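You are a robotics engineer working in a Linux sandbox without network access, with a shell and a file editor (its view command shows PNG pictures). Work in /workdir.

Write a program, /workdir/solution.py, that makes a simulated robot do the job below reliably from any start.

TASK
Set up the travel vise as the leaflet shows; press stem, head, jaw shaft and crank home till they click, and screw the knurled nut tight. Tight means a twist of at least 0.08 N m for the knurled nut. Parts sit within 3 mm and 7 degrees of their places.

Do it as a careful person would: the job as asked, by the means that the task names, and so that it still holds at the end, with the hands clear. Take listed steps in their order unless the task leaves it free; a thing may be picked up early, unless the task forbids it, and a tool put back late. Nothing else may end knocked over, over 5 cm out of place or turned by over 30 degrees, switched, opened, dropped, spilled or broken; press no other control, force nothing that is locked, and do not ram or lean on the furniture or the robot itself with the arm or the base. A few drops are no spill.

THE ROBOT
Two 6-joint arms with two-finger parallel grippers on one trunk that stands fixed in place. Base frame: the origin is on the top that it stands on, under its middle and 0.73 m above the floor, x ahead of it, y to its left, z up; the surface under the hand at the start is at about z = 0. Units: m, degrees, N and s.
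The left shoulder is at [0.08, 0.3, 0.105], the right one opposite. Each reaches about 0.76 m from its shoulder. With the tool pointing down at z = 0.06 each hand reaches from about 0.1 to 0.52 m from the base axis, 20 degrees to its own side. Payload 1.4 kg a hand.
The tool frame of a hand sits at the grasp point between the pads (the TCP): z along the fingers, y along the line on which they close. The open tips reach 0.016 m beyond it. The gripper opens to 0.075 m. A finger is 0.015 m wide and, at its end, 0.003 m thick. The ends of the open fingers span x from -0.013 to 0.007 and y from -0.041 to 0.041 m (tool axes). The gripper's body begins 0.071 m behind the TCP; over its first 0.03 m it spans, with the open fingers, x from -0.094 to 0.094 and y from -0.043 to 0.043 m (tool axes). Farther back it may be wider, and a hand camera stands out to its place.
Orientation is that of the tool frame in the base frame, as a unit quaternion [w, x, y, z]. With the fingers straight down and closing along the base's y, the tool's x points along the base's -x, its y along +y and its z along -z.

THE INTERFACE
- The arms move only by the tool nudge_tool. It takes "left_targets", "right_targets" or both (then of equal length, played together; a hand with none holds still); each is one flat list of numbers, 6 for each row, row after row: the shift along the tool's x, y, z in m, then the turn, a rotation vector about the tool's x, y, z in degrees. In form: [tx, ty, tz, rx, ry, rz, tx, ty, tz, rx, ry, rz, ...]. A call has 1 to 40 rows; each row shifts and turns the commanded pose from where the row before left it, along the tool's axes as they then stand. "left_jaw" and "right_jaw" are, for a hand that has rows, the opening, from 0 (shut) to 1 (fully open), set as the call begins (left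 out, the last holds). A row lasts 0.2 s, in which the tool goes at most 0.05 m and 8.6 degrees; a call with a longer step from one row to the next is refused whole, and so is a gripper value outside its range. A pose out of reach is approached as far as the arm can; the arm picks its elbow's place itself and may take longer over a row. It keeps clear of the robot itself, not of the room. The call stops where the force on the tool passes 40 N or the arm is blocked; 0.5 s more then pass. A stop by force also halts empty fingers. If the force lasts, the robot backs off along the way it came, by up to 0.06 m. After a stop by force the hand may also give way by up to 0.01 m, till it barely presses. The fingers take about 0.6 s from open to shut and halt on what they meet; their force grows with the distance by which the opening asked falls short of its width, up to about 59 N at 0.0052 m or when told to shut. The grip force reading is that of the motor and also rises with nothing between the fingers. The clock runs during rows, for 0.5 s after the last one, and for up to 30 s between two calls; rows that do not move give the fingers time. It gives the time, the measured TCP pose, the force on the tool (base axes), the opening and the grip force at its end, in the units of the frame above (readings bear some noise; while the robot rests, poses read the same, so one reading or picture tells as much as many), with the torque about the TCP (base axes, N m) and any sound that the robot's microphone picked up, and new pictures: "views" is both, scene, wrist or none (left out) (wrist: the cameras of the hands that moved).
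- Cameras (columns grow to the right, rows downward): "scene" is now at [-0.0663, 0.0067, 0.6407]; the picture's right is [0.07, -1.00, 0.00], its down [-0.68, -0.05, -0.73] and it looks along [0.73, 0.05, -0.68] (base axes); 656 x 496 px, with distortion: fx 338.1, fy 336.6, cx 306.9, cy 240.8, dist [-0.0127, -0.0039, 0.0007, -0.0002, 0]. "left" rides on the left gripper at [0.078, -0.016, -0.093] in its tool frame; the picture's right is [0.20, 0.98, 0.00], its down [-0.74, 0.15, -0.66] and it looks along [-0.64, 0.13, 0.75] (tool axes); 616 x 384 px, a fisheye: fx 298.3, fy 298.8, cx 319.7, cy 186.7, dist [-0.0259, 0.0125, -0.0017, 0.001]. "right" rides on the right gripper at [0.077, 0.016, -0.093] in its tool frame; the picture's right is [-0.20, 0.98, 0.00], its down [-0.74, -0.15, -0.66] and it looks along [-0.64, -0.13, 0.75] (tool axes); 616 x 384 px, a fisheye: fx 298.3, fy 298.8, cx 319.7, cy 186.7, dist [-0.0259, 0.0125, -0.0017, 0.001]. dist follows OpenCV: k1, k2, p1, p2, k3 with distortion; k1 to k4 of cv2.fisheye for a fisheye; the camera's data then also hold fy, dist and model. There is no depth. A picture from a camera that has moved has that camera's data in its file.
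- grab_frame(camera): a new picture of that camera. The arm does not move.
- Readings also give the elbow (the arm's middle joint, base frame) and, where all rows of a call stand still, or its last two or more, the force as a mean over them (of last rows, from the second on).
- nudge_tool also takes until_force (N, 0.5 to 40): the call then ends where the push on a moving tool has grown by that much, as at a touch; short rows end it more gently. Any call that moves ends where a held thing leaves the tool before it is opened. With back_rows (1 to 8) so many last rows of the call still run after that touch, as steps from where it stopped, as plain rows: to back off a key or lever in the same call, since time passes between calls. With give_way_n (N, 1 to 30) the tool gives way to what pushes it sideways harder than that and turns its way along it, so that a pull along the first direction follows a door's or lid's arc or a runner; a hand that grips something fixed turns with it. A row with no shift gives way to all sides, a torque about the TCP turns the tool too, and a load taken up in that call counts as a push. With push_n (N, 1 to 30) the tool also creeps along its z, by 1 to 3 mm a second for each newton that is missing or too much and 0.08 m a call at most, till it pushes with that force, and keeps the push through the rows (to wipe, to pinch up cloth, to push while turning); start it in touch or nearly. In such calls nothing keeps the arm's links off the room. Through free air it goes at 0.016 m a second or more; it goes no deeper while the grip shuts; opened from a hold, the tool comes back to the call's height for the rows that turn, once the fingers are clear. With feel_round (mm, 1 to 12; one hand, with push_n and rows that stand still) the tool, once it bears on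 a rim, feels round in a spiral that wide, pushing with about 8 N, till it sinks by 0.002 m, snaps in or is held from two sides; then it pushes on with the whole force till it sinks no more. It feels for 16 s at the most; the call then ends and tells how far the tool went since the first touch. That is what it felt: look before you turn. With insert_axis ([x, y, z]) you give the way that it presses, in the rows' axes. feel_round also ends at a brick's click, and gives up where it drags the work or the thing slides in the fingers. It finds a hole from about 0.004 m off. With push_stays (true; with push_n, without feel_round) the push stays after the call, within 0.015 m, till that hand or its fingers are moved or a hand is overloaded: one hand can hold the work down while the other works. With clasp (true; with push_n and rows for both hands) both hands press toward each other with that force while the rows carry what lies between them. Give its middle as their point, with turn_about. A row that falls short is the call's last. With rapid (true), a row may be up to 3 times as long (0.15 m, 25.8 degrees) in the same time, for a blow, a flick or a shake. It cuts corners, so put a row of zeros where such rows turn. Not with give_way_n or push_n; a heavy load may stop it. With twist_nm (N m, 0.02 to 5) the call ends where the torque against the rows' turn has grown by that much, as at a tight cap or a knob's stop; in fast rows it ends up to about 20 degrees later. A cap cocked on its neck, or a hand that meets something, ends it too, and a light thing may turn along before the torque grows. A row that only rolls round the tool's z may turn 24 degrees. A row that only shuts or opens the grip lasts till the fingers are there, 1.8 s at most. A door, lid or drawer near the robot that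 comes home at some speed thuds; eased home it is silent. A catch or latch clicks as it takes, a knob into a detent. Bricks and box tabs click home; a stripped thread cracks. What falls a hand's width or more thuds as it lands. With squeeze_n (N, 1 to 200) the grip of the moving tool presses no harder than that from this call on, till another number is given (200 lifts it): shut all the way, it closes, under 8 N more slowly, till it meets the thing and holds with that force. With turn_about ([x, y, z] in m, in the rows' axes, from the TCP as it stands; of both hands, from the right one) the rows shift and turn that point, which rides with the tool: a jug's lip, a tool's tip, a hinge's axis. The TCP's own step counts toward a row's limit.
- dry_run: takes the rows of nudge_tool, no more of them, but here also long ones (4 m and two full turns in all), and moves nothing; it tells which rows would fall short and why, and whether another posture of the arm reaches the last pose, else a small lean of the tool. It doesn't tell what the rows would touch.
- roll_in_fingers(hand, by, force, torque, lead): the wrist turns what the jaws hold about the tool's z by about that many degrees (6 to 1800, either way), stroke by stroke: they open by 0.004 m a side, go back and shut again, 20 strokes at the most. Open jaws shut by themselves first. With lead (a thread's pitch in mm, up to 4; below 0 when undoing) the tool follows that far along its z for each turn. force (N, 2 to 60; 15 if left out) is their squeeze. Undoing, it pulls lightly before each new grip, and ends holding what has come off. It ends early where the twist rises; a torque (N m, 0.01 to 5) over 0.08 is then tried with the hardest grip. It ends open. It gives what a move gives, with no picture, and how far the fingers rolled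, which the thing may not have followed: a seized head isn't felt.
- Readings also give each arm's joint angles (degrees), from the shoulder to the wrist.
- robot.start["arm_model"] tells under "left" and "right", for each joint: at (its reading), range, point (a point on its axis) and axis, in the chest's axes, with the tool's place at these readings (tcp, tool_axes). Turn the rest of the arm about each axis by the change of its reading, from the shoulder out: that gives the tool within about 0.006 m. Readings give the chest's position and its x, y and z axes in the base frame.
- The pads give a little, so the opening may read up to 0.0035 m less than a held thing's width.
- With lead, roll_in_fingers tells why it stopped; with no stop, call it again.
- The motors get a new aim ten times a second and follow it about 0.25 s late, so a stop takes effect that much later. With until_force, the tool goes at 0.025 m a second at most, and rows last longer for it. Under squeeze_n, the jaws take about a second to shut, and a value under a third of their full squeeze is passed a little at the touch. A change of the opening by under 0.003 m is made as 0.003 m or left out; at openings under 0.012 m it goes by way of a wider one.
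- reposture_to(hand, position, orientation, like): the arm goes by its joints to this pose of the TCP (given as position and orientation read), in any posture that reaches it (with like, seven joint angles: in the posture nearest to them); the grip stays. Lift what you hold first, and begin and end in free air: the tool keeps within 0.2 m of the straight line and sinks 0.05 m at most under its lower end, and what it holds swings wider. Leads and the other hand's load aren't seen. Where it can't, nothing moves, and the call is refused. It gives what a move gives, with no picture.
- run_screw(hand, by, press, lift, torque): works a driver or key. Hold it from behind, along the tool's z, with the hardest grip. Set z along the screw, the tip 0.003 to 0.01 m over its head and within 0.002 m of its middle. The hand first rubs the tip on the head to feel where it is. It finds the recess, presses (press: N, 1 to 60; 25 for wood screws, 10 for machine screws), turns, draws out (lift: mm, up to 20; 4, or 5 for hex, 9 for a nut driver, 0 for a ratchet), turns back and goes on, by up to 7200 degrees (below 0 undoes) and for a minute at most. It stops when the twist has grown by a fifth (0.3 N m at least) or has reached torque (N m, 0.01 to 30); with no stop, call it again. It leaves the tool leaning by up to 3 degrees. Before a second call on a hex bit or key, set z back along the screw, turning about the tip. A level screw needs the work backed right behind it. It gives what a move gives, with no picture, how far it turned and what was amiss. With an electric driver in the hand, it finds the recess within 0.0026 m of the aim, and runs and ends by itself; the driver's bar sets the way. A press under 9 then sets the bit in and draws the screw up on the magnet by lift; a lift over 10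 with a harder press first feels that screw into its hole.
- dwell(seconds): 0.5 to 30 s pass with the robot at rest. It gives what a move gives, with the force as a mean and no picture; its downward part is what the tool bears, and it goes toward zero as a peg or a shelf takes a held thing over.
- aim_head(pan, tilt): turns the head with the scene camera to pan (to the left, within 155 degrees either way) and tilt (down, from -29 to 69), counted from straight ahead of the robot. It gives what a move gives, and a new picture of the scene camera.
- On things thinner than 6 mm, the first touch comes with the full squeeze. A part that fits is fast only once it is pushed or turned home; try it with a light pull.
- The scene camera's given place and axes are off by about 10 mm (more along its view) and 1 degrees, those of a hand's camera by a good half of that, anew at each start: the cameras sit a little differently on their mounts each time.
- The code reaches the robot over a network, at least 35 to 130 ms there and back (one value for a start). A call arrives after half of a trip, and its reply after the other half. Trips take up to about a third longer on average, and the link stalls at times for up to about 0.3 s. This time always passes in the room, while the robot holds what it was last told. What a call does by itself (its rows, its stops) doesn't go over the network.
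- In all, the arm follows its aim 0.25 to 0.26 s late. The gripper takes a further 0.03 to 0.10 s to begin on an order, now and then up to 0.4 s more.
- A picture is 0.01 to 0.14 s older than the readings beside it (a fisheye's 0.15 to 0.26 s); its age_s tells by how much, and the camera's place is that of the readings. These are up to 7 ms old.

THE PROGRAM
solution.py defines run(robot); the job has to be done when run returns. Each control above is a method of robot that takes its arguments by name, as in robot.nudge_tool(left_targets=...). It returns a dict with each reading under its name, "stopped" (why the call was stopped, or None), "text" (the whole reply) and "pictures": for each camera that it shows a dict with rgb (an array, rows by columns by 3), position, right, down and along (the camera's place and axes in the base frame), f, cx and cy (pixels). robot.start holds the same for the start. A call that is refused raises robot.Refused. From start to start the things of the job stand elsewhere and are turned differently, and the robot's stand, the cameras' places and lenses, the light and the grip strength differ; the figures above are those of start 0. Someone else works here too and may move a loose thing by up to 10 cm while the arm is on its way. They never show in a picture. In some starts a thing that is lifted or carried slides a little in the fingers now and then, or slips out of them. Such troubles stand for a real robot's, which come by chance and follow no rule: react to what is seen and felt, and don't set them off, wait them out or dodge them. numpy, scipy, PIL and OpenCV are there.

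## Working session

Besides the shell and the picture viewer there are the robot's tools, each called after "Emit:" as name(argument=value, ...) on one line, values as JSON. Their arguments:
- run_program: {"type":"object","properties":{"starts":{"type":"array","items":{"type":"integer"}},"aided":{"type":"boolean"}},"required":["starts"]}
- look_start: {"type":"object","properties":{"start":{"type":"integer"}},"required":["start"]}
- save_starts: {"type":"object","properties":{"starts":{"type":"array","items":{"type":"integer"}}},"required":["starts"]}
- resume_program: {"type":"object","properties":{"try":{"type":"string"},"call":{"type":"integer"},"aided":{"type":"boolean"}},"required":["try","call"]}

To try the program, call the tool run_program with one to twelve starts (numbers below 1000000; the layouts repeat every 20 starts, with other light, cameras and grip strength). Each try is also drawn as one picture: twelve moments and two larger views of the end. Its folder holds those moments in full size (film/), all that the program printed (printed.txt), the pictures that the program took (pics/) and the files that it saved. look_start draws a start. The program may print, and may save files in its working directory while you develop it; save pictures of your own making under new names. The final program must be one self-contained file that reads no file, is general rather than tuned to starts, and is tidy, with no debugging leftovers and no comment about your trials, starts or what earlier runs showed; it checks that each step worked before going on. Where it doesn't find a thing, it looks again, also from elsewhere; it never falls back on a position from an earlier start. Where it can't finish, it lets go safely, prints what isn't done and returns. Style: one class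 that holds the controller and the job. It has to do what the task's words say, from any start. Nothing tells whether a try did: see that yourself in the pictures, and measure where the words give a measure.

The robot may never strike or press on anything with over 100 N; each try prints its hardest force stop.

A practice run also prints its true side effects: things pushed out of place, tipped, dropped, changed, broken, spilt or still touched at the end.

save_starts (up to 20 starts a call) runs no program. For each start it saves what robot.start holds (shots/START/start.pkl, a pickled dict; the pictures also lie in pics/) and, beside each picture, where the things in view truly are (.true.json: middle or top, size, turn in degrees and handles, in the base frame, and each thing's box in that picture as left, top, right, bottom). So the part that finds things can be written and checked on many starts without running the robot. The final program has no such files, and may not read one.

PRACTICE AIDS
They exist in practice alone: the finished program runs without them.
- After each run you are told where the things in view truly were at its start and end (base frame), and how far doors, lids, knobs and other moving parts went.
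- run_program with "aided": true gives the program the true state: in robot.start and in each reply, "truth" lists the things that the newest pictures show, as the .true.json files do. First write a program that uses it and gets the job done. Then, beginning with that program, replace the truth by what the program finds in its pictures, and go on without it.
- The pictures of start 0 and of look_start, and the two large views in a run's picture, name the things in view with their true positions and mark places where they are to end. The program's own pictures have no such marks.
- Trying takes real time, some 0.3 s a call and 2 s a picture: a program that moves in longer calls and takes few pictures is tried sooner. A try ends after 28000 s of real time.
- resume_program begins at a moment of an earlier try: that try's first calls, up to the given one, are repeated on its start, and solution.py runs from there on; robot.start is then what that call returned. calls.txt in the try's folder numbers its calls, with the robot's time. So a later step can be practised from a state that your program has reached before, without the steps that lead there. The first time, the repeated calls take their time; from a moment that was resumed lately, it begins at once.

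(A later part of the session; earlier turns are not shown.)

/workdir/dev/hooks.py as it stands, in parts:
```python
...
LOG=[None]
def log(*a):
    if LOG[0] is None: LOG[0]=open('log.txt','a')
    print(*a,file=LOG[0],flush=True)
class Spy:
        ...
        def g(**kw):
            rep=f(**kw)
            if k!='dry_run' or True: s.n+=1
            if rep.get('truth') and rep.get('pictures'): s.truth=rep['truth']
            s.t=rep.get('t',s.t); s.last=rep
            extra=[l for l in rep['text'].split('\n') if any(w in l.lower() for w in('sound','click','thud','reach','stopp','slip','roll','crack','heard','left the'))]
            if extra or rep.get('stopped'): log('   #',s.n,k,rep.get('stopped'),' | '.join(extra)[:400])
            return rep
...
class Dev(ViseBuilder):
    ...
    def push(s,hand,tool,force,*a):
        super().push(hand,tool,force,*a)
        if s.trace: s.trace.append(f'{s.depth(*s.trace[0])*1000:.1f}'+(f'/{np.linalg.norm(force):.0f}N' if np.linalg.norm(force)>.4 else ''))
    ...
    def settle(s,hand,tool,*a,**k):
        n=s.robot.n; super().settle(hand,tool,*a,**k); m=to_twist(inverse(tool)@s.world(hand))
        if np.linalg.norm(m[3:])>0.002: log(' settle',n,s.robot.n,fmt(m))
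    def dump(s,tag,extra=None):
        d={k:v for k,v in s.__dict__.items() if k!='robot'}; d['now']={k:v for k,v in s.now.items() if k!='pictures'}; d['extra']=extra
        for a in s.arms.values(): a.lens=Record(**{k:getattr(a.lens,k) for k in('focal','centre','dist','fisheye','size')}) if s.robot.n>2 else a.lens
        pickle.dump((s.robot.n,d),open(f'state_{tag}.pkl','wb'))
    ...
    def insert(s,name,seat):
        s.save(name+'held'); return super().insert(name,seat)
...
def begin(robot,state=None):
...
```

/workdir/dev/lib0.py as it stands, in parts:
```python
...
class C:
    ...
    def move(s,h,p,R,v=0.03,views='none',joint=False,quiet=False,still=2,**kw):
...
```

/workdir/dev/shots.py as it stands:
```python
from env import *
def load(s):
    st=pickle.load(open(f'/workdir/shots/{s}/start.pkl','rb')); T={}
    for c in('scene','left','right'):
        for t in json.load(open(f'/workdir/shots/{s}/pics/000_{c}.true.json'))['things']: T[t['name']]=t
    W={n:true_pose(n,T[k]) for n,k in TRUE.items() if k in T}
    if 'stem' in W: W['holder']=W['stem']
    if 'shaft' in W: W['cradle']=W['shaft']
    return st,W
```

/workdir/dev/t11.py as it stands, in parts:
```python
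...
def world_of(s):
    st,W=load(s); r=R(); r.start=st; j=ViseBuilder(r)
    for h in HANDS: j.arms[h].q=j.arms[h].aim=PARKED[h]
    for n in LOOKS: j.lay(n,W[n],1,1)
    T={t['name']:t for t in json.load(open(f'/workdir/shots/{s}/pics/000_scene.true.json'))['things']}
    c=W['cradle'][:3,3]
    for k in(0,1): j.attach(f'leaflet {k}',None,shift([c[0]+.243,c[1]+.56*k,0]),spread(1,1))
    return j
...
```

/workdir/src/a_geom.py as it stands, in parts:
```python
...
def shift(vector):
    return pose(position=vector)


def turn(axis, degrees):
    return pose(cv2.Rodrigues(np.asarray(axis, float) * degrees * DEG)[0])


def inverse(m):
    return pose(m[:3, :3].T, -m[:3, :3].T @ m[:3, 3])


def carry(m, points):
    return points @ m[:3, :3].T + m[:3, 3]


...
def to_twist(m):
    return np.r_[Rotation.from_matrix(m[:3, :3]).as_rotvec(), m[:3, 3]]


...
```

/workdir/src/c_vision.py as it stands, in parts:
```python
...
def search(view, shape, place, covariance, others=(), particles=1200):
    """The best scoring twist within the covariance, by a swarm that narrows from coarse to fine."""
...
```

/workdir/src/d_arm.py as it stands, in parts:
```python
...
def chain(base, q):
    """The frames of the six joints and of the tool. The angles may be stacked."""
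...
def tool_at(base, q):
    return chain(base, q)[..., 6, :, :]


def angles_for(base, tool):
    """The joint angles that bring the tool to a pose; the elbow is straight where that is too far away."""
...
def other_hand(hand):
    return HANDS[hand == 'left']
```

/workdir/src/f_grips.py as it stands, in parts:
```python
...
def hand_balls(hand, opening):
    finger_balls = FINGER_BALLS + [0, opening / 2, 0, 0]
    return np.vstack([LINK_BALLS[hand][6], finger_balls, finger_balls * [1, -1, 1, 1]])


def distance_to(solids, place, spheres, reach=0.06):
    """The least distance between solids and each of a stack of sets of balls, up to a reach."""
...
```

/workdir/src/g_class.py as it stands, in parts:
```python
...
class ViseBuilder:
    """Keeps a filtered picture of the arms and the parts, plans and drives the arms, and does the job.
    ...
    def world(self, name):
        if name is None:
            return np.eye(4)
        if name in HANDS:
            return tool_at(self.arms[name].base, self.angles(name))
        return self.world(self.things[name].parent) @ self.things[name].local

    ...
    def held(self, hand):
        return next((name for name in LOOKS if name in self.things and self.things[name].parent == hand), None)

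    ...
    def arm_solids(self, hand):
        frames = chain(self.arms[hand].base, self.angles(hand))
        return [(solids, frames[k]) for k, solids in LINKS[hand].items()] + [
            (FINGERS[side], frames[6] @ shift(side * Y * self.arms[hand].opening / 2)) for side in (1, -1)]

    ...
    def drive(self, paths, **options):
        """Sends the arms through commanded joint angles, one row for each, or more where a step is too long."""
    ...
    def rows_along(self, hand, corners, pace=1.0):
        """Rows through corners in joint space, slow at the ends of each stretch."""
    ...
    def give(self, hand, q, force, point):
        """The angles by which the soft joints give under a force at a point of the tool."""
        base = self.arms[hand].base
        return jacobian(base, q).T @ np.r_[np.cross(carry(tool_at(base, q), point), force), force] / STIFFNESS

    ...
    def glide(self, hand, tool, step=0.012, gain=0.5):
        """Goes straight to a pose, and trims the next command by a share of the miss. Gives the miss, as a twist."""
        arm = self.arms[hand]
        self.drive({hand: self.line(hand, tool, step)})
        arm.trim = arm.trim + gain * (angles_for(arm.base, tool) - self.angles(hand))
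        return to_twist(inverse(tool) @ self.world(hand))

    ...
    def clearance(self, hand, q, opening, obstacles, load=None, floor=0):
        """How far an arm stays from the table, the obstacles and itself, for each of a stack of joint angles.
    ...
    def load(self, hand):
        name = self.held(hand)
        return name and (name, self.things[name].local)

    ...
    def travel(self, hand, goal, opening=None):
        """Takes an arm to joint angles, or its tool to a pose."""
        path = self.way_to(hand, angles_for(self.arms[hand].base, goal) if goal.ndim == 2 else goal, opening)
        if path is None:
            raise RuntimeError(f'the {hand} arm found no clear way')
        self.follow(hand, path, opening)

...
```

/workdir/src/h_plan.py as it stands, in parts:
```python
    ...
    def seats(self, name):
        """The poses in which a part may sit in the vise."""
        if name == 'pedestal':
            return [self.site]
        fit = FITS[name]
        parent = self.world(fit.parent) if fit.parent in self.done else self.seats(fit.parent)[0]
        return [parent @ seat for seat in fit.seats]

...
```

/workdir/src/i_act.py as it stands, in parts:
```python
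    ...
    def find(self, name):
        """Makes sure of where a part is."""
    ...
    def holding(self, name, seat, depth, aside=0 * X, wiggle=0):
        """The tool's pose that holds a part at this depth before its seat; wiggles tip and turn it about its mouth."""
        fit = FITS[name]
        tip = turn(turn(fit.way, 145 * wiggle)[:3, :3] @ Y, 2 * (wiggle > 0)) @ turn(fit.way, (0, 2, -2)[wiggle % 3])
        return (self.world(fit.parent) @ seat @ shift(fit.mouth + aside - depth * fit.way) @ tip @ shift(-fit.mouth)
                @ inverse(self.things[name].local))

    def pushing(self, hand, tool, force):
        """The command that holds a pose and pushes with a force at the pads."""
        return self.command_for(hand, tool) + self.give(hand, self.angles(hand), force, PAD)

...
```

View /workdir/start0/pics/000_scene.png

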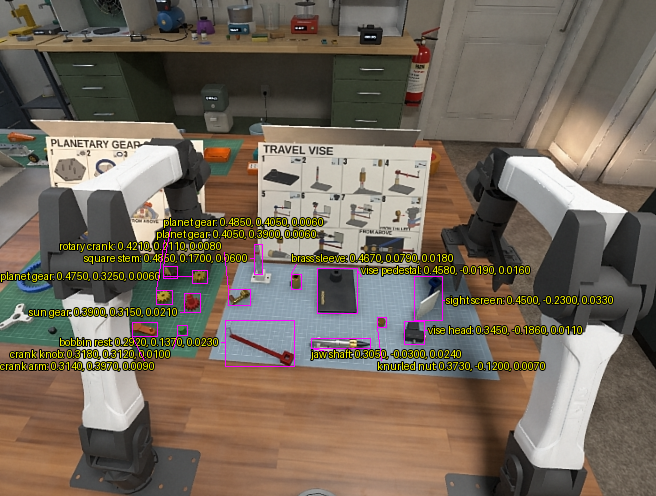

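View /workdir/runs/047_start2/film/11_1200s.png

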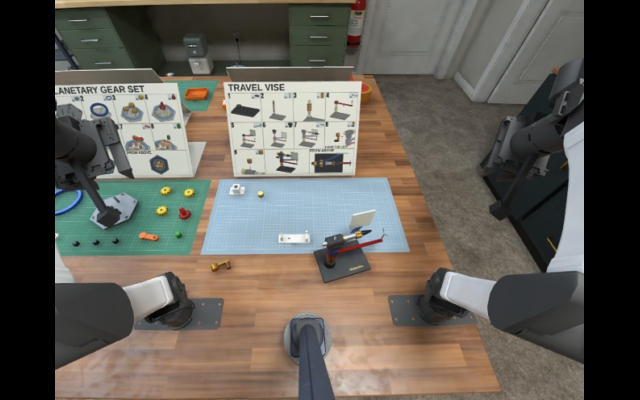

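```bash
cd /workdir; cat dev/m.py dev/z.py; python - <<'E'
import pickle
s=pickle.load(open('/workdir/shots/0/start.pkl','rb'))
print(s['arm_model']['left']['point'][0], s['chest position'])
E
ls runs/047_start2/pics | head -8; ls runs/047_start2/pics | tail -8
```

```text
"""montage: m.py run n n n ... (overlay numbers)"""
import sys,glob,cv2,numpy as np
import os
if os.path.exists('/workdir/v/a.jpg'): os.remove('/workdir/v/a.jpg')
d=glob.glob(f'/workdir/runs/{sys.argv[1]}*')[0]; ims=[]
for n in sys.argv[2:]:
    f=sorted(glob.glob(f'{d}/o{int(n):03d}_*.jpg'))
    if not f: continue
    f=f[-1]; im=cv2.imread(f)
    if 'scene' in f: im=cv2.resize(im,(1016,768))[:,108:908]
    else: im=im[:,216:1016]
    im=cv2.resize(im,(600,576),interpolation=cv2.INTER_AREA); cv2.putText(im,n,(5,20),0,.7,(0,255,255),2); ims.append(im)
c=min(3,len(ims)) if len(ims)!=4 else 2
while len(ims)%c: ims.append(ims[0]*0)
cv2.imwrite('/workdir/v/a.jpg',np.vstack([np.hstack(ims[i:i+c]) for i in range(0,len(ims),c)]))
"""zoomed overlay: z.py RUN part zoom n n ..  (raw | overlay) around part's point"""
import sys; sys.path.insert(0,'/workdir/dev')
from hooks import *
run,part,half,*ns=sys.argv[1:]; half=float(half); rows=[]
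part,*pt=part.split(':'); pt=np.array([float(x) for x in pt[0].split(',')])*MM if pt else MODELS[part].middle
for n in ns:
    j,c,v=replay(run,int(n)); ViseBuilder.look(j,c,view=v); back=inverse(j.world(EYES[c]))
    P=carry(back@j.world(part),pt); px=project(v,P); z=300/(half*MM/np.linalg.norm(P)*v.focal[0]); sg=-1 if v.fisheye else 1
    A=np.c_[np.eye(2)*z*sg,np.array([300,220])-px*z*sg]
    raw=cv2.warpAffine(gam(v.rgb[...,::-1],.6),A,(600,440),flags=cv2.INTER_CUBIC); im=raw.copy()
    for k,b in enumerate(j.bodies()):
        if b in LOOKS:
            o=outline(v,j.shape(b),back@j.world(b),j.screens(c,b))
            for p in o.pixels: cv2.circle(im,tuple(np.rint((A@np.r_[p,1])*16).astype(int)),18,[(0,255,0),(255,0,255),(0,255,255)][list(LOOKS).index(b)%3],-1,cv2.LINE_AA,4)
    cv2.putText(raw,n,(5,20),0,.7,(0,255,255),2); rows.append(np.hstack([raw,im]))
cv2.imwrite('/workdir/v/a.jpg',np.vstack(rows))
[0.06, 0.3, -0.0409] [-0.0, 0.0, 0.1051]
000_left.json
000_left.png
000_right.json
000_right.png
000_scene.json
000_scene.png
002_scene.json
002_scene.png
902_left.json
902_left.png
910_left.json
910_left.png
935_left.json
935_left.png
939_left.json
939_left.png
```

```bash
cd /workdir; cat > solution.py <<'F'
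import sys; sys.path.insert(0,'/workdir/dev')
from hooks import *
def run(robot):
    j=ViseBuilder(robot); rng=np.random.default_rng(1); out=[]
    rise = {hand: [arm.q, arm.q + np.radians([0, -15, 0, 0, 0, 0]), PARKED[hand]] for hand, arm in j.arms.items()}
    j.drive({hand: j.rows_along(hand, path) for hand, path in rise.items()})
    n=0
    while n<700:
        hand=HANDS[n%2]; arm=j.arms[hand]; sg=1 if hand=='left' else -1
        p=np.array([rng.uniform(.08,.3),sg*rng.uniform(-.25,.4),rng.uniform(.02,.18)])
        T=shift(p)@turn(Z,rng.uniform(0,360))@turn(Y,rng.uniform(95,265))@turn(X,rng.uniform(-15,15))
        q=angles_for(arm.base,T)
        if (q<arm.limits[0]+3*DEG).any() or (q>arm.limits[1]-3*DEG).any() or q[2]<22*DEG or gap(tool_at(arm.base,q),T)[0]>1e-4: continue
        c=j.clearance(hand,q[None],.05,[(MAST,np.eye(4),.01)],floor=1)[0]
        if not -0.025<c<0.03 and rng.uniform()>.03: continue
        path=np.linspace(arm.aim,q,31); tools=tool_at(arm.base,path)
        tw=np.array([to_twist(inverse(a)@b) for a,b in zip(tools,tools[1:])])
        try: r=robot.dry_run(**{hand+'_targets':np.c_[tw[:,3:],tw[:,:3]/DEG].ravel().tolist()})
        except robot.Refused as e: log('refused',e); n+=1; continue
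        out.append((hand,path,r['text'])); n+=1
        if n<14: log(hand,np.round(q/DEG),round(c*1000),r['text'][:700])
    pickle.dump(out,open('probe.pkl','wb'))
F
```

```text
(no output)
```

Emit:
run_program(starts=[0])

```text
start 0: the program ran to its end; ended at 55 s after 701 calls; force stops 0; side effects: none; picture: runs/048_start0/film.png
truly, at the start (base frame, m): vise pedestal middle [0.458, -0.019, 0.016], turned -177.0 degrees; brass sleeve middle [0.467, 0.079, 0.018], turned -114.0 degrees; bobbin rest middle [0.292, 0.137, 0.023], turned 70.0 degrees; sight screen middle [0.45, -0.23, 0.033], turned 129.0 degrees; square stem middle [0.485, 0.17, 0.06], turned -90.0 degrees; vise head middle [0.345, -0.186, 0.011], turned -93.0 degrees; jaw shaft middle [0.305, -0.03, 0.024], turned 90.0 degrees; rotary crank middle [0.421, 0.211, 0.008], turned 131.0 degrees; knurled nut middle [0.373, -0.12, 0.007], turned -169.0 degrees; sun gear middle [0.39, 0.315, 0.021], turned -80.0 degrees; crank knob middle [0.318, 0.312, 0.01], turned -90.0 degrees; planet gear middle [0.475, 0.325, 0.006], turned -67.0 degrees; planet gear middle [0.405, 0.39, 0.006], turned -44.0 degrees; crank arm middle [0.314, 0.397, 0.009], turned -102.0 degrees; planet gear middle [0.485, 0.405, 0.006], turned -90.0 degrees; pin cap middle [0.303, 0.49, 0.006], turned -90.0 degrees
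truly, at the end (base frame, m): vise pedestal middle [0.458, -0.019, 0.016], turned -177.0 degrees; brass sleeve middle [0.467, 0.079, 0.018], turned -114.0 degrees; bobbin rest middle [0.292, 0.137, 0.023], turned 70.0 degrees; sight screen middle [0.45, -0.23, 0.033], turned 129.0 degrees; square stem middle [0.485, 0.17, 0.06], turned -90.0 degrees; vise head middle [0.345, -0.186, 0.011], turned -93.0 degrees; jaw shaft middle [0.305, -0.03, 0.024], turned 90.0 degrees; rotary crank middle [0.421, 0.211, 0.008], turned 131.0 degrees; knurled nut middle [0.373, -0.12, 0.007], turned -169.0 degrees; crank arm middle [0.314, 0.397, 0.009], turned -102.0 degrees; crank knob middle [0.318, 0.312, 0.01], turned -90.0 degrees; pin cap middle [0.303, 0.49, 0.006], turned -90.0 degrees; sun gear middle [0.39, 0.315, 0.021], turned -80.0 degrees; planet gear middle [0.405, 0.39, 0.006], turned -44.0 degrees; pin cap middle [0.299, 0.545, 0.006], turned -90.0 degrees; gear base middle [0.41, 0.54, 0.018], turned -90.0 degrees
```

```bash
cd /workdir; cut -c1-600 runs/048_start0/log.txt | head -30
```

```text
left [ 43. -44. 152.  53. 117.  57.] -3 every row is in reach
right [ 88.  30.  64.  80. 103. -14.] 15 every row is in reach
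left [-50. -20. 136.  60. 116. -75.] 29 every row is in reach
right [ 26. -23. 112.  83.  99. -28.] 23 every row is in reach
left [-87.   4. 105.  77.  73. 107.] 23 every row is in reach
right [ 80.   8. 114.  64.  97.  32.] 14 every row is in reach
left [-70.  -0. 130.  29. 126.  65.] 9 every row is in reach
right [ 77.  -0. 111.  46.  73. -61.] 28 every row is in reach
left [-95. -23. 122.  78.  32. -91.] 2 every row is in reach
right [ 29. -61. 146.  42. 143.  33.] 18 every row is in reach
left [-76.  -4. 123.  36. 108.  23.] 24 every row is in reach
right [-23. -15. 163.  27.  35. 106.] 29 every row is in reach
left [-102.  -30.  160.   48.   24.   97.] 18 every row is in reach
```

```bash
cd /workdir/dev; cat > t28.py <<'F'
from t11 import *
import collections
out=pickle.load(open('/workdir/runs/048_start0/probe.pkl','rb')); j=world_of(0)
print(collections.Counter(re.sub(r'[\d.]+','#',t)[:110] for h,p,t in out).most_common(8))
def parts(hand,q):
    frames=chain(j.arms[hand].base,q); b=hand_balls(hand,.075); sp=np.c_[carry(frames[6],b[:,:3]),b[:,3]]
    d={f'own{k}':distance_to(LINKS[hand][k],frames[k],sp[None],.09)[0] for k in(0,1)}
    allb=np.vstack([np.c_[carry(frames[k],LINK_BALLS[hand][k][:,:3]),LINK_BALLS[hand][k][:,3]] for k in(1,2,3)]+[sp])
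    d['mast']=distance_to(MAST,np.eye(4),allb[None],.09)[0]
    d['other']=min(distance_to(s,pl,allb[None],.09)[0] for s,pl in j.arm_solids(other_hand(hand)))
    return d
rows=[]
for h,p,t in out:
    m=re.search(r"row (\d+): the arm would meet",t)
    if m:
        k=int(m[1]); d=parts(h,p[k]); key=min(d,key=d.get); rows.append((key,d[key]*1000,h,np.round(p[k]/DEG),t[t.find('short by'):][:30]))
    elif t.startswith('every'):
        d=parts(h,p[-1]); key=min(d,key=d.get); rows.append((key+' ok',d[key]*1000))
for key in sorted({r[0] for r in rows}):
    v=np.array([r[1] for r in rows if r[0]==key]); print(key,len(v),np.percentile(v,[0,10,50,90,100]))
for r in sorted([r for r in rows if len(r)>2],key=lambda r:-r[1])[:15]: print(r)
for h,q in(('left',[-45,-36,143,66,71,-72]),('left',[-80,-22,146,54,50,-87]),('right',[89,23,142,-49,154,82])): print({k:round(v*1000) for k,v in parts(h,np.radians(q)).items()})
F
python t28.py
```

```text
[('every row is in reach', 522), ("right hand would fall short: row # (row #: the arm would meet the robot's body; short by # m and # degrees; no", 27), ("left hand would fall short: row # (row #: the arm would meet the robot's body; short by # m and # degrees; no ", 24), ("right hand would fall short: row #, #, # (row #: the arm would meet the robot's body; short by # m and # degre", 11), ("right hand would fall short: row #, #, #, #, # (row #: the arm would meet the robot's body; short by # m and #", 10), ("right hand would fall short: row #, # (row #: the arm would meet the robot's body; short by # m and # degrees;", 10), ("left hand would fall short: row #, #, # (row #: the arm would meet the robot's body; short by # m and # degree", 9), ("right hand would fall short: row #, #, #, # (row #: the arm would meet the robot's body; short by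 # m and # de", 9)]
mast 29 [-37.2  -27.37  -9.8   10.22  24.25]
mast ok 202 [-24.81  -3.87  19.08  37.37  75.1 ]
other 26 [-39.21 -32.6  -12.31  18.83  48.06]
other ok 27 [-26.67 -15.8   -0.47  62.03  78.42]
own0 65 [-21.   -11.71   0.54  13.91  32.61]
own0 ok 120 [-14.83  -0.38  18.34  61.89  90.  ]
own1 58 [-22.49 -12.74  -3.89  10.43  22.85]
own1 ok 173 [-15.    -6.03  20.02  37.32  85.72]
('other', np.float64(48.064841379426), 'right', array([ 69.,  35., 115., -38.,  34., -19.]), 'short by 0.016 m and 3.0 degre')
('own0', np.float64(32.614189283106), 'left', array([-66., -19., 154.,  46.,  61.,  96.]), 'short by 0.004 m and 3.0 degre')
('own0', np.float64(30.372913692156395), 'right', array([ 54., -33., 156.,  17.,  83.,   8.]), 'short by 0.015 m and 3.0 degre')
('mast', np.float64(24.247105608151536), 'right', array([108., -24., 153.,  43., 114., -88.]), 'short by 0.013 m and 7.0 degre')
('other', np.float64(23.684466320298206), 'right', array([80., 37., 75., 50., 88., 36.]), 'short by 0.006 m and 1.0 degre')
('own1', np.float64(22.846118919385276), 'right', array([ 16.,  44., 143.,  57.,  26.,  22.]), 'short by 0.006 m and 2.0 degre')
('own1', np.float64(22.31161039723209), 'right', array([ 17.,   6., 149.,  67.,  32.,  40.]), 'short by 0.005 m and 2.0 degre')
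('mast', np.float64(21.841078535465442), 'left', array([-114.,  -21.,  158.,   35.,   43.,   88.]), 'short by 0.01 m and 6.0 degree')
('own0', np.float64(20.024300927639022), 'left', array([-59., -29., 148.,  60.,  95.,  90.]), 'short by 0.009 m and 5.0 degre')
('own0', np.float64(19.908503486416226), 'right', array([ 44., -27., 153.,  50.,  62., 110.]), 'short by 0.013 m and 3.0 degre')
('other', np.float64(18.916675310682024), 'right', array([ 82.,  26., 109.,  -7.,  88.,   7.]), 'short by 0.022 m and 2.0 degre')
('own0', np.float64(18.81466395912243), 'right', array([ 57., -25., 148.,  51.,  56., -61.]), 'short by 0.006 m and 2.0 degre')
('other', np.float64(18.74243932945796), 'right', array([ 83.,  42.,  68.,  70.,  72., -88.]), 'short by 0.005 m and 1.0 degre')
('mast', np.float64(16.8239782441017), 'right', array([ 85.,  22., 119., -16.,  99.,  -0.]), 'short by 0.012 m and 1.0 degre')
('own1', np.float64(16.398674486439237), 'left', array([ 77., -13., 132.,  72.,  97., -24.]), 'short by 0.004 m and 2.0 degre')
{'own0': 10, 'own1': 14, 'mast': 90, 'other': 90}
{'own0': 45, 'own1': 50, 'mast': 40, 'other': 90}
{'own0': 90, 'own1': 90, 'mast': 1, 'other': 78}
```

```bash
cd /workdir; grep -h "press" runs/047_start[236]/log.txt | grep -v TROUBLE | head -12 | cut -c1-260; cat > solution.py <<'F'
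import sys; sys.path.insert(0,'/workdir/dev')
from hooks import *
def run(robot):
    j=ViseBuilder(robot)
    rise = {hand: [arm.q, arm.q + np.radians([0, -15, 0, 0, 0, 0]), PARKED[hand]] for hand, arm in j.arms.items()}
    j.drive({hand: j.rows_along(hand, path) for hand, path in rise.items()})
    hand='left'; arm=j.arms[hand]
    for p,yaw,lean,rows in(((.2,-.05),-68,180,3),((.2,-.05),-68,150,3),((.2,-.05),-68,130,3),((.2,-.05),-68,115,3),((.2,-.05),-68,115,1),((.2,-.05),-68,115,8),((.2,.05),-20,125,3),((.2,.05),-100,125,3)):
        T=shift([*p,.016])@turn(Z,yaw)@turn(Y,lean)
        try:
            j.travel(hand,shift(.05*Z)@T,0.0); j.settle(hand,shift(.012*Z)@T)
            for h in np.arange(10,-20,-2):
                j.glide(hand,shift(h*MM*Z)@T,gain=0)
                if j.world(hand)[2,3]-T[2,3]-h*MM>.004: break
            T=j.world(hand); line=''
            for f in range(4,37,2):
                aim=j.pushing(hand,T,-f*Z); g=gap(tool_at(arm.base,aim),tool_at(arm.base,arm.q))
                j.push(hand,T,-f*Z,rows); g=gap(tool_at(arm.base,aim),tool_at(arm.base,arm.q)); line+=f" {f}:{j.now['left_force'][2]:.0f}N,{g[0]*1000:.0f},{g[1]:.0f}"
        except RuntimeError as e:
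            line+=f' STOP {f} lead {g[0]*1000:.0f} {g[1]:.1f} {np.round((aim-arm.q)/DEG,1)} {e}'
        log(p,yaw,lean,rows,line)
        try: j.push(hand,j.world(hand),0*X); j.glide(hand,shift(.05*Z)@j.world(hand),gain=0)
        except RuntimeError as e: log(e)
F
```

```text
  191 press 1.9/6N 0.5/8N at 1.6 side [-1.1, 0.6] rot [0.3, 0.4, 0.7]
  218 press 1.2/6N 0.6/8N -0.3/10N -1.2/12N -1.9/14N -2.9/16N at 2.2 side [3.6, 0.6] rot [0.2, -2.3, -0.5]
  248 press 1.4/6N 1.1/8N 0.8/10N 0.4/12N -0.1/14N -1.1/16N 1.4 at 1.4 side [0.5, 0.2] rot [0.1, 0.1, 0.5]
  720 press 5.0/6N 4.6/8N 3.8/10N 3.3/12N 2.5/14N 1.8/16N -1.6/18N -0.0 at -0.0 side [0.5, -1.0] rot [0.0, -0.3, -0.8]
  828 press 0.6/6N 0.2/8N -0.3/10N -0.9/12N -1.5/14N -3.2/16N 1.6 at 1.6 side [0.4, -0.1] rot [0.1, -0.5, -0.1]
  167 press 14.3/6N 13.7/8N 12.5/10N 11.7/12N 10.6/14N 10.1/16N 4.9/18N at 12.7 side [-0.4, 4.4] rot [-0.7, 1.3, 0.5]
  197 press 2.6/6N 2.1/8N 1.3/10N -0.1/12N -0.6/14N -1.2/16N at 3.3 side [2.4, -0.7] rot [0.2, -2.1, -0.2]
  228 press 2.2/6N 1.7/8N 1.5/10N 1.1/12N 0.8/14N -0.9/16N 1.9 at 1.9 side [0.9, -0.5] rot [-0.3, -0.1, 0.2]
  165 press 15.2/6N 14.8/8N 14.0/10N 13.1/12N 12.2/14N 9.3/16N 5.2/18N 4.9/20N at 15.0 side [-0.9, 4.8] rot [3.5, 1.5, -0.8]
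  196 press 2.4/6N 1.8/8N 0.9/10N 0.1/12N -0.7/14N -1.3/16N at 3.4 side [1.2, -1.2] rot [0.1, -1.8, -0.8]
  222 press 1.7/6N 1.3/8N 1.1/10N 0.4/12N -0.8/14N 1.4 at 1.4 side [0.3, 0.4] rot [-0.0, -0.1, 0.0]
  596 press 5.3/6N 5.0/8N 4.2/10N 3.5/12N 2.6/14N 2.3/16N -1.8/18N -0.0 at -0.0 side [-0.4, -1.3] rot [-0.2, -0.0, -0.1]
```

Emit:
run_program(starts=[0])

```text
start 0: the program ran to its end; ended at 180 s after 143 calls; force stops 3, the hardest at 52 N; side effects: none; picture: runs/049_start0/film.png
truly, at the start (base frame, m): vise pedestal middle [0.458, -0.019, 0.016], turned -177.0 degrees; brass sleeve middle [0.467, 0.079, 0.018], turned -114.0 degrees; bobbin rest middle [0.292, 0.137, 0.023], turned 70.0 degrees; sight screen middle [0.45, -0.23, 0.033], turned 129.0 degrees; square stem middle [0.485, 0.17, 0.06], turned -90.0 degrees; vise head middle [0.345, -0.186, 0.011], turned -93.0 degrees; jaw shaft middle [0.305, -0.03, 0.024], turned 90.0 degrees; rotary crank middle [0.421, 0.211, 0.008], turned 131.0 degrees; knurled nut middle [0.373, -0.12, 0.007], turned -169.0 degrees; sun gear middle [0.39, 0.315, 0.021], turned -80.0 degrees; crank knob middle [0.318, 0.312, 0.01], turned -90.0 degrees; planet gear middle [0.475, 0.325, 0.006], turned -67.0 degrees; planet gear middle [0.405, 0.39, 0.006], turned -44.0 degrees; crank arm middle [0.314, 0.397, 0.009], turned -102.0 degrees; planet gear middle [0.485, 0.405, 0.006], turned -90.0 degrees; pin cap middle [0.303, 0.49, 0.006], turned -90.0 degrees
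truly, at the end (base frame, m): vise pedestal middle [0.458, -0.019, 0.016], turned -177.0 degrees; brass sleeve middle [0.467, 0.079, 0.018], turned -114.0 degrees; bobbin rest middle [0.292, 0.137, 0.023], turned 70.0 degrees; sight screen middle [0.45, -0.23, 0.033], turned 129.0 degrees; square stem middle [0.485, 0.17, 0.06], turned -90.0 degrees; vise head middle [0.345, -0.186, 0.011], turned -93.0 degrees; jaw shaft middle [0.305, -0.03, 0.024], turned 90.0 degrees; rotary crank middle [0.421, 0.211, 0.008], turned 131.0 degrees; knurled nut middle [0.373, -0.12, 0.007], turned -169.0 degrees; crank knob middle [0.318, 0.312, 0.01], turned -90.0 degrees; sun gear middle [0.39, 0.315, 0.021], turned -80.0 degrees; crank arm middle [0.314, 0.397, 0.009], turned -102.0 degrees; planet gear middle [0.475, 0.325, 0.006], turned -67.0 degrees; planet gear middle [0.405, 0.39, 0.006], turned -44.0 degrees; travel vise leaflet middle [0.644, -0.02, 0.133], turned -90.0 degrees; pin cap middle [0.303, 0.49, 0.006], turned -90.0 degrees
```

```bash
cd /workdir; cut -c1-500 runs/049_start0/log.txt
```

```text
(0.2, -0.05) -68 180 3  4:5N,11,1 6:7N,15,1 8:8N,19,2 10:10N,23,2 12:12N,28,2 14:12N,32,2 16:15N,36,2 18:17N,41,3 20:19N,45,3 22:22N,49,3 24:23N,53,4 26:24N,58,4 28:26N,62,4 30:29N,65,4 32:30N,69,4 34:31N,71,4 36:30N,74,3
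(0.2, -0.05) -68 150 3  4:4N,22,4 6:7N,31,6 8:10N,41,8 10:12N,50,9 12:12N,59,11 14:14N,67,13 16:16N,76,15 18:18N,84,17 20:19N,93,18 22:21N,98,19 24:22N,106,21 26:23N,112,22 28:24N,118,24 30:28N,126,25 32:29N,134,27 34:30N,142,29 36:32N,149,31
(0.2, -0.05) -68 130 3  4:4N,29,6 6:6N,43,8 8:8N,57,11 10:12N,71,14 12:13N,84,16 14:15N,97,19 16:13N,110,22 18:16N,123,24 STOP 20 lead 136 26.7 [ 0.3  5.2  5.2 18.6 -0.4  0.1] stopped in row 3 (left hand): the arm was blocked (hand on something outside); the commanded pose is now the measured one
(0.2, -0.05) -68 115 3  4:4N,29,6 6:6N,43,8 8:8N,57,11 10:12N,71,14 12:13N,84,16 14:15N,97,19 16:13N,110,22 18:16N,123,24 STOP 20 lead 136 26.7 [ 0.3  5.2  5.2 18.6 -0.4  0.1] stopped in row 3 (left hand): the arm was blocked (hand on something outside); the commanded pose is now the measured one STOP 20 lead 136 26.7 [ 0.1 12.5 -7.  34.3 -1.9  0.5] stopped in row 4 (left hand): the force on the tool passed its limit at 52 N (the readings are from after the stop); the commanded pose is now the m
(0.2, -0.05) -68 115 1  4:4N,29,6 6:6N,43,8 8:8N,57,11 10:12N,71,14 12:13N,84,16 14:15N,97,19 16:13N,110,22 18:16N,123,24 STOP 20 lead 136 26.7 [ 0.3  5.2  5.2 18.6 -0.4  0.1] stopped in row 3 (left hand): the arm was blocked (hand on something outside); the commanded pose is now the measured one STOP 20 lead 136 26.7 [ 0.1 12.5 -7.  34.3 -1.9  0.5] stopped in row 4 (left hand): the force on the tool passed its limit at 52 N (the readings are from after the stop); the commanded pose is now the m
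(0.2, -0.05) -68 115 8  4:4N,29,6 6:6N,43,8 8:8N,57,11 10:12N,71,14 12:13N,84,16 14:15N,97,19 16:13N,110,22 18:16N,123,24 STOP 20 lead 136 26.7 [ 0.3  5.2  5.2 18.6 -0.4  0.1] stopped in row 3 (left hand): the arm was blocked (hand on something outside); the commanded pose is now the measured one STOP 20 lead 136 26.7 [ 0.1 12.5 -7.  34.3 -1.9  0.5] stopped in row 4 (left hand): the force on the tool passed its limit at 52 N (the readings are from after the stop); the commanded pose is now the m
(0.2, 0.05) -20 125 3  4:5N,18,4 6:8N,26,6 8:9N,34,8 10:11N,43,9 12:12N,52,11 14:13N,60,13 16:16N,67,14 18:17N,74,16 20:18N,81,18 22:20N,88,19 24:20N,95,21 26:22N,104,23 28:21N,113,25 30:24N,121,27 32:27N,130,29 34:27N,138,30 36:32N,147,33
(0.2, 0.05) -100 125 3  4:2N,17,4 6:3N,26,6 8:5N,36,8 10:9N,45,10 12:10N,53,12 14:11N,62,14 16:15N,71,16 18:16N,80,19 20:17N,87,20 22:17N,94,22 24:16N,102,23 26:19N,110,25 28:23N,119,27 30:24N,128,29 32:26N,136,31 34:29N,145,33 36:32N,154,35
```

```bash
cd /workdir/dev; cat > t29.py <<'F'
from hooks import *
os.chdir('/workdir/v'); LOG[0]=sys.stdout
for n in('stem','head','shaft','crank'):
    out=[]
    for f in sorted(glob.glob(f'/workdir/runs/04[5-7]*/state_{n}held.pkl')):
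        j=begin(Record(start={},Refused=Exception),f); h=j.things[n].parent; T=j.holding(n,FITS[n].seats[j.move.seat],0); q=angles_for(j.arms[h].base,T)
        g=j.give(h,q,j.way(n),PAD); out.append(f'{h[0]}{j.move.grip}:{16*DEG/np.abs(g).max():.0f}N(j{np.abs(g).argmax()+1})')
    print(n,' '.join(out))
F
python t29.py; cd ..; grep -h " press " runs/04[56]*/log.txt | grep -v TROUBLE | cut -c1-200; grep -B12 -m1 " press " runs/047_start3/log.txt | cut -c1-200;  grep -B8 -m1 " press " runs/047_start6/log.txt | cut -c1-200
```

```text
  130 press 2.7/6N 2.0/8N 1.3/10N 0.7/12N -0.2/14N -0.7/16N -2.5/18N 2.8 at 2.8 side [0.7, 3.4] rot [0.9, -0.3, -0.7]
  516 press 4.4/6N 3.8/8N 3.4/10N 2.7/12N 1.7/14N 1.2/16N -2.6/18N -0.5 at -0.5 side [0.1, 0.6] rot [0.4, -0.6, -0.4]
  612 press -1.3/6N -1.8/8N -2.6/10N -2.9/12N -3.4/14N -4.0/16N -5.8/18N 0.6 at 0.6 side [1.5, -0.4] rot [-0.2, -0.6, -0.2]
  749 press -1.0/6N -1.6/8N -2.0/10N -2.3/12N -2.4/14N -2.8/16N -4.1/18N -0.2 at -0.2 side [0.7, 1.0] rot [0.6, -0.7, 0.4]
  176 press 0.6/6N 0.1/8N -0.8/10N -1.6/12N -2.2/14N -2.6/16N -4.9/18N 0.4 at 0.4 side [0.8, -4.3] rot [-0.2, -0.2, -0.6]
  511 press 4.7/6N 4.6/8N 3.8/10N 3.2/12N 2.7/14N -1.9/16N 0.0 at 0.0 side [-0.0, 0.2] rot [-0.2, 0.3, -0.0]
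  609 press -0.8/6N -1.3/8N -1.9/10N -2.6/12N -3.0/14N -4.5/16N 0.7 at 0.7 side [1.2, -0.2] rot [0.3, -0.6, -0.3]
  714 press -1.2/6N -1.3/8N -1.6/10N -2.1/12N -3.3/14N -0.7 at -0.7 side [0.2, 0.8] rot [0.1, -0.6, 0.2]
  152 press 1.3/6N 0.7/8N 0.1/10N -1.0/12N -1.4/14N -2.6/16N 1.4 at 1.4 side [0.2, 2.2] rot [0.6, -0.2, -0.3]
  549 press 6.5/6N 6.0/8N 5.4/10N 4.5/12N 3.8/14N 3.2/16N -0.8/18N 1.3 at 1.3 side [0.3, 1.1] rot [0.2, -0.8, -0.4]
  668 press -0.8/6N -1.3/8N -1.7/10N -2.6/12N -3.1/14N -3.5/16N -5.3/18N 0.7 at 0.7 side [1.3, -0.8] rot [-0.6, -0.4, 0.1]
  797 press -0.3/6N -0.6/8N -0.8/10N -1.4/12N -1.9/14N -3.3/16N 0.4 at 0.4 side [1.1, 0.7] rot [-0.0, 0.1, 0.0]
 look 95 l stem 69 d0.4,3.2  
== checkpoint stemheld call 95 t 124.8 offs [[-0.1, 0.5, -0.7, -0.8, 0.4, 4.6], [-0.6, 0.3, -0.2, -0.7, -1.8, 0.6]]
 look 102 l stem 68 d6.7,5.1; pede 89 d4.9,0.7  
 look 103 r pede 74 d5.9,1.3; stem 81 d1.8,1.4  
 look 110 l stem 66 d0.3,0.8; pede 89  
 look 111 r pede 77; stem 75 d1.1,0.6  
  129 feed 22.9 21.9/1N 21.0/1N 20.3 20.1/1N 20.1/1N 19.8/2N 19.7/2N 18.9/2N 18.7/2N 18.6/2N 18.6/2N 18.4/2N at 18.4 side [-0.2, 2.8] rot [1.4, -1.4, -1.9]
  147 seek  at 16.3 side [1.2, -1.5] rot [-0.9, -1.9, -2.9]
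  147 feed  at 16.3 side [1.2, -1.5] rot [-0.9, -1.9, -2.9]
 look 148 l stem 58; pede 87 d1.5,0.2  
  159 feed 16.8 16.6/1N 16.4/2N 15.9/3N 15.7/3N 15.7/2N 15.3/3N 15.3/3N 15.2/3N 15.1/3N at 15.1 side [0.2, 2.9] rot [-1.0, 1.4, 0.8]
   # 167 nudge_tool stopped in row 3 (left hand): the arm was blocked; the commanded pose is now the measured one stopped in row 3 (left hand): the arm was blocked; the commanded pose is now the measu
  167 press 14.3/6N 13.7/8N 12.5/10N 11.7/12N 10.6/14N 10.1/16N 4.9/18N at 12.7 side [-0.4, 4.4] rot [-0.7, 1.3, 0.5]
 look 109 l stem 73; pede 89 d0.6,0.2  
 look 110 r pede 71; stem 77  
  131 feed 21.5 21.5 19.5/1N 19.7/0N 19.4/1N 19.2/2N 17.9/2N 18.4/1N 18.3/2N 18.4/2N 17.7/2N at 17.7 side [-1.1, 0.8] rot [1.5, -1.2, -1.8]
  149 seek  at 16.4 side [1.5, -2.6] rot [-0.4, -1.2, -2.8]
  149 feed  at 16.4 side [1.5, -2.6] rot [-0.4, -1.2, -2.8]
 look 150 l stem 73; pede 86 d1.4,0.2  
  156 feed 17.0 16.6/1N 16.6/2N 16.1/3N 15.8/3N at 15.8 side [-0.3, -0.2] rot [-1.0, 1.3, 0.2]
   # 165 nudge_tool stopped in row 3 (left hand): the arm was blocked; the commanded pose is now the measured one stopped in row 3 (left hand): the arm was blocked; the commanded pose is now the measu
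  165 press 15.2/6N 14.8/8N 14.0/10N 13.1/12N 12.2/14N 9.3/16N 5.2/18N 4.9/20N at 15.0 side [-0.9, 4.8] rot [3.5, 1.5, -0.8]Traceback (most recent call last):
  File "/workdir/dev/t29.py", line 6, in <module>
    j=begin(Record(start={},Refused=Exception),f); h=j.things[n].parent; T=j.holding(n,FITS[n].seats[j.move.seat],0); q=angles_for(j.arms[h].base,T)
                                                                                                     ^^^^^^^^^^^
AttributeError: 'NoneType' object has no attribute 'seat'
```

```bash
cd /workdir/dev; sed -i 's/T=j.holding(n,FITS\[n\].seats\[j.move.seat\],0)/T=j.holding(n,FITS[n].seats[j.move.seat],0) if j.move else j.world(h)/; s/{j.move.grip}/{j.move and j.move.grip}/' t29.py; python t29.py; python z.py 047_start3 stem:0,0,10 30 111 148; cp ../v/a.jpg ../v/b.jpg
```

```text
stem lNone:24N(j4) lNone:23N(j4) lNone:29N(j4) lNone:25N(j4) l87:33N(j4) l87:30N(j4) l50:21N(j4) l14:21N(j4) l50:19N(j4) l87:31N(j4)
head lNone:85N(j3) lNone:85N(j3) lNone:86N(j3) l16:62N(j2) l16:62N(j2) r51:54N(j4) l16:63N(j4)
shaft rNone:19N(j5) rNone:16N(j5) rNone:17N(j5) r8:19N(j4) r29:20N(j5) r29:19N(j5) r18:20N(j5)
crank lNone:14N(j4) lNone:14N(j4) lNone:13N(j4) l12:17N(j4) l12:17N(j4) l12:17N(j4)
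```

View /workdir/v/b.jpg

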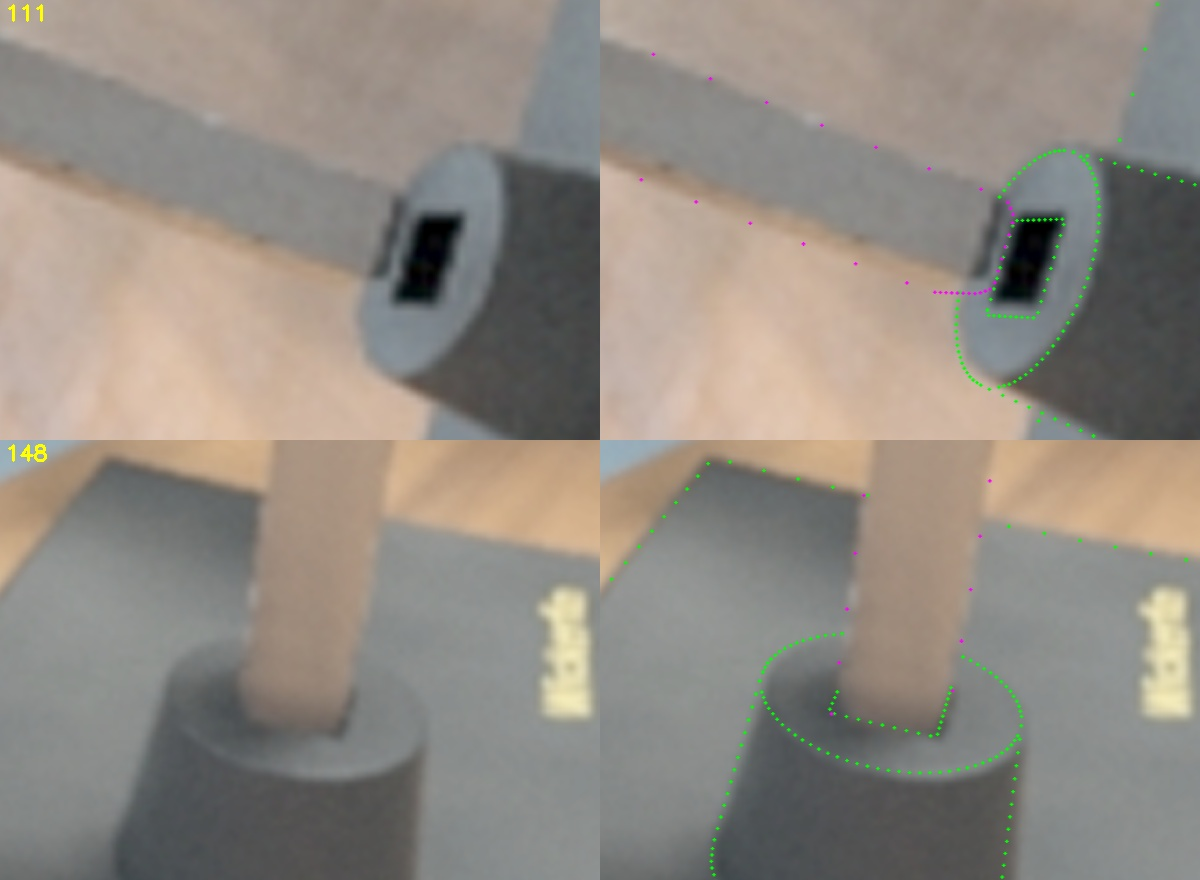

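```bash
cd /workdir; cat > solution.py <<'F'
import sys; sys.path.insert(0,'/workdir/dev')
from hooks import *
def run(robot):
    j=ViseBuilder(robot)
    rise = {hand: [arm.q, arm.q + np.radians([0, -15, 0, 0, 0, 0]), PARKED[hand]] for hand, arm in j.arms.items()}
    j.drive({hand: j.rows_along(hand, path) for hand, path in rise.items()})
    hand='left'; arm=j.arms[hand]
    for p,yaw,lean,roll,rows in(((.2,-.05),-68,150,0,3),((.2,-.05),-68,143,0,3),((.2,-.05),-68,136,0,3),((.2,-.05),-68,130,0,1),((.2,-.05),-68,130,0,8),((.2,.05),-10,130,0,3),((.2,.05),-30,128,0,3),((.2,.05),-110,128,0,3),((.2,.0),-65,130,0,3)):
        T=shift([*p,.016])@turn(Z,yaw)@turn(Y,lean)@turn(Z,roll); line=''
        try:
            j.travel(hand,shift(.05*Z)@T,0.0); j.settle(hand,shift(.012*Z)@T)
            for h in np.arange(10,-20,-2):
                j.glide(hand,shift(h*MM*Z)@T,gain=0)
                if j.world(hand)[2,3]-T[2,3]-h*MM>.004: break
            T=j.world(hand); hist=[]
            for f in [4,8,12,14,*range(15,37)]:
                aim=j.pushing(hand,T,-f*Z); q0=arm.q
                j.push(hand,T,-f*Z,rows); hist.append(f" {f}:{j.now['left_force'][2]:.0f}N {np.round((aim-arm.q)/DEG,1)}")
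        except RuntimeError as e:
            line=f' STOP {f} {np.round((aim-q0)/DEG,1)} {str(e)[:70]}'
        log(p,yaw,lean,rows,*hist[-2:],line)
        try: j.push(hand,j.world(hand),0*X); j.glide(hand,shift(.05*Z)@j.world(hand),gain=0)
        except RuntimeError as e: log(e)
F
```

```text
(no output)
```

Emit:
run_program(starts=[0])

```text
start 0: the program ran to its end; ended at 320 s after 273 calls; force stops 1, the hardest at 40 N; side effects: none; picture: runs/050_start0/film.png
truly, at the start (base frame, m): vise pedestal middle [0.458, -0.019, 0.016], turned -177.0 degrees; brass sleeve middle [0.467, 0.079, 0.018], turned -114.0 degrees; bobbin rest middle [0.292, 0.137, 0.023], turned 70.0 degrees; sight screen middle [0.45, -0.23, 0.033], turned 129.0 degrees; square stem middle [0.485, 0.17, 0.06], turned -90.0 degrees; vise head middle [0.345, -0.186, 0.011], turned -93.0 degrees; jaw shaft middle [0.305, -0.03, 0.024], turned 90.0 degrees; rotary crank middle [0.421, 0.211, 0.008], turned 131.0 degrees; knurled nut middle [0.373, -0.12, 0.007], turned -169.0 degrees; sun gear middle [0.39, 0.315, 0.021], turned -80.0 degrees; crank knob middle [0.318, 0.312, 0.01], turned -90.0 degrees; planet gear middle [0.475, 0.325, 0.006], turned -67.0 degrees; planet gear middle [0.405, 0.39, 0.006], turned -44.0 degrees; crank arm middle [0.314, 0.397, 0.009], turned -102.0 degrees; planet gear middle [0.485, 0.405, 0.006], turned -90.0 degrees; pin cap middle [0.303, 0.49, 0.006], turned -90.0 degrees
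truly, at the end (base frame, m): vise pedestal middle [0.458, -0.019, 0.016], turned -177.0 degrees; brass sleeve middle [0.467, 0.079, 0.018], turned -114.0 degrees; bobbin rest middle [0.292, 0.137, 0.023], turned 70.0 degrees; sight screen middle [0.45, -0.23, 0.033], turned 129.0 degrees; square stem middle [0.485, 0.17, 0.06], turned -90.0 degrees; vise head middle [0.345, -0.186, 0.011], turned -93.0 degrees; jaw shaft middle [0.305, -0.03, 0.024], turned 90.0 degrees; rotary crank middle [0.421, 0.211, 0.008], turned 131.0 degrees; knurled nut middle [0.373, -0.12, 0.007], turned -169.0 degrees; crank knob middle [0.318, 0.312, 0.01], turned -90.0 degrees; sun gear middle [0.39, 0.315, 0.021], turned -80.0 degrees; crank arm middle [0.314, 0.397, 0.009], turned -102.0 degrees; planet gear middle [0.475, 0.325, 0.006], turned -67.0 degrees; planet gear middle [0.405, 0.39, 0.006], turned -44.0 degrees; travel vise leaflet middle [0.644, -0.02, 0.133], turned -90.0 degrees
```

```bash
cd /workdir; cut -c1-300 runs/050_start0/log.txt
```

```text
(0.2, -0.05) -68 150 3  35:30N [ 0.5  7.9  6.7 14.6 -0.9  0.3]  36:30N [ 0.7  8.2  6.8 15.1 -0.7  0.4] 
(0.2, -0.05) -68 143 3  35:30N [ 0.3  8.1  7.2 20.2 -0.8  0.3]  36:31N [ 0.4  8.4  7.5 20.8 -0.7  0.4] 
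(0.2, -0.05) -68 136 3  23:22N [ 0.3  5.5  5.3 15.5 -1.   0.5]  24:21N [ 0.2  5.9  5.3 16.5 -1.3  0.4]  STOP 25 [ 0.2  6.1  5.6 17.3 -1.4  0.5] stopped in row 3 (left hand): the arm was blocked (hand on something o
(0.2, -0.05) -68 130 1  19:20N [ 0.7  4.9  3.9 13.6 -0.7  1. ]  20:20N [ 0.8  5.2  4.  14.4 -0.6  1. ]  STOP 21 [ 0.8  5.4  4.3 15.3 -0.6  1. ] stopped in row 1 (left hand): the arm was blocked (hand on something o
(0.2, -0.05) -68 130 8  19:20N [ 0.7  4.9  3.9 13.6 -0.7  1. ]  20:20N [ 0.8  5.2  4.  14.4 -0.6  1. ]  STOP 21 [ 0.8  5.4  4.3 15.3 -0.6  1. ] stopped in row 1 (left hand): the force on the tool passed its limit a
(0.2, 0.05) -10 130 3  35:27N [ 0.3  5.4  6.  12.1 14.8  0.4]  36:28N [ 0.5  5.6  6.2 12.4 15.3  0.7] 
(0.2, 0.05) -30 128 3  35:22N [ 0.4  6.2  7.8 23.9  8.5  0.3]  36:23N [ 0.4  6.3  8.1 24.6  8.8  0.3] 
(0.2, 0.05) -110 128 3  35:30N [  2.8  10.9   7.5  17.4 -19.7   2.7]  36:31N [  2.8  10.9   7.9  17.4 -20.2   2.6] 
(0.2, 0.0) -65 130 3  19:17N [ 0.6  8.2  6.7 20.6  0.8  0.7]  20:20N [ 0.6  8.3  6.8 21.4  0.6  0.6]  STOP 21 [ 0.6  8.5  7.  22.2  0.6  0.7] stopped in row 3 (left hand): the arm was blocked (hand on something o
```

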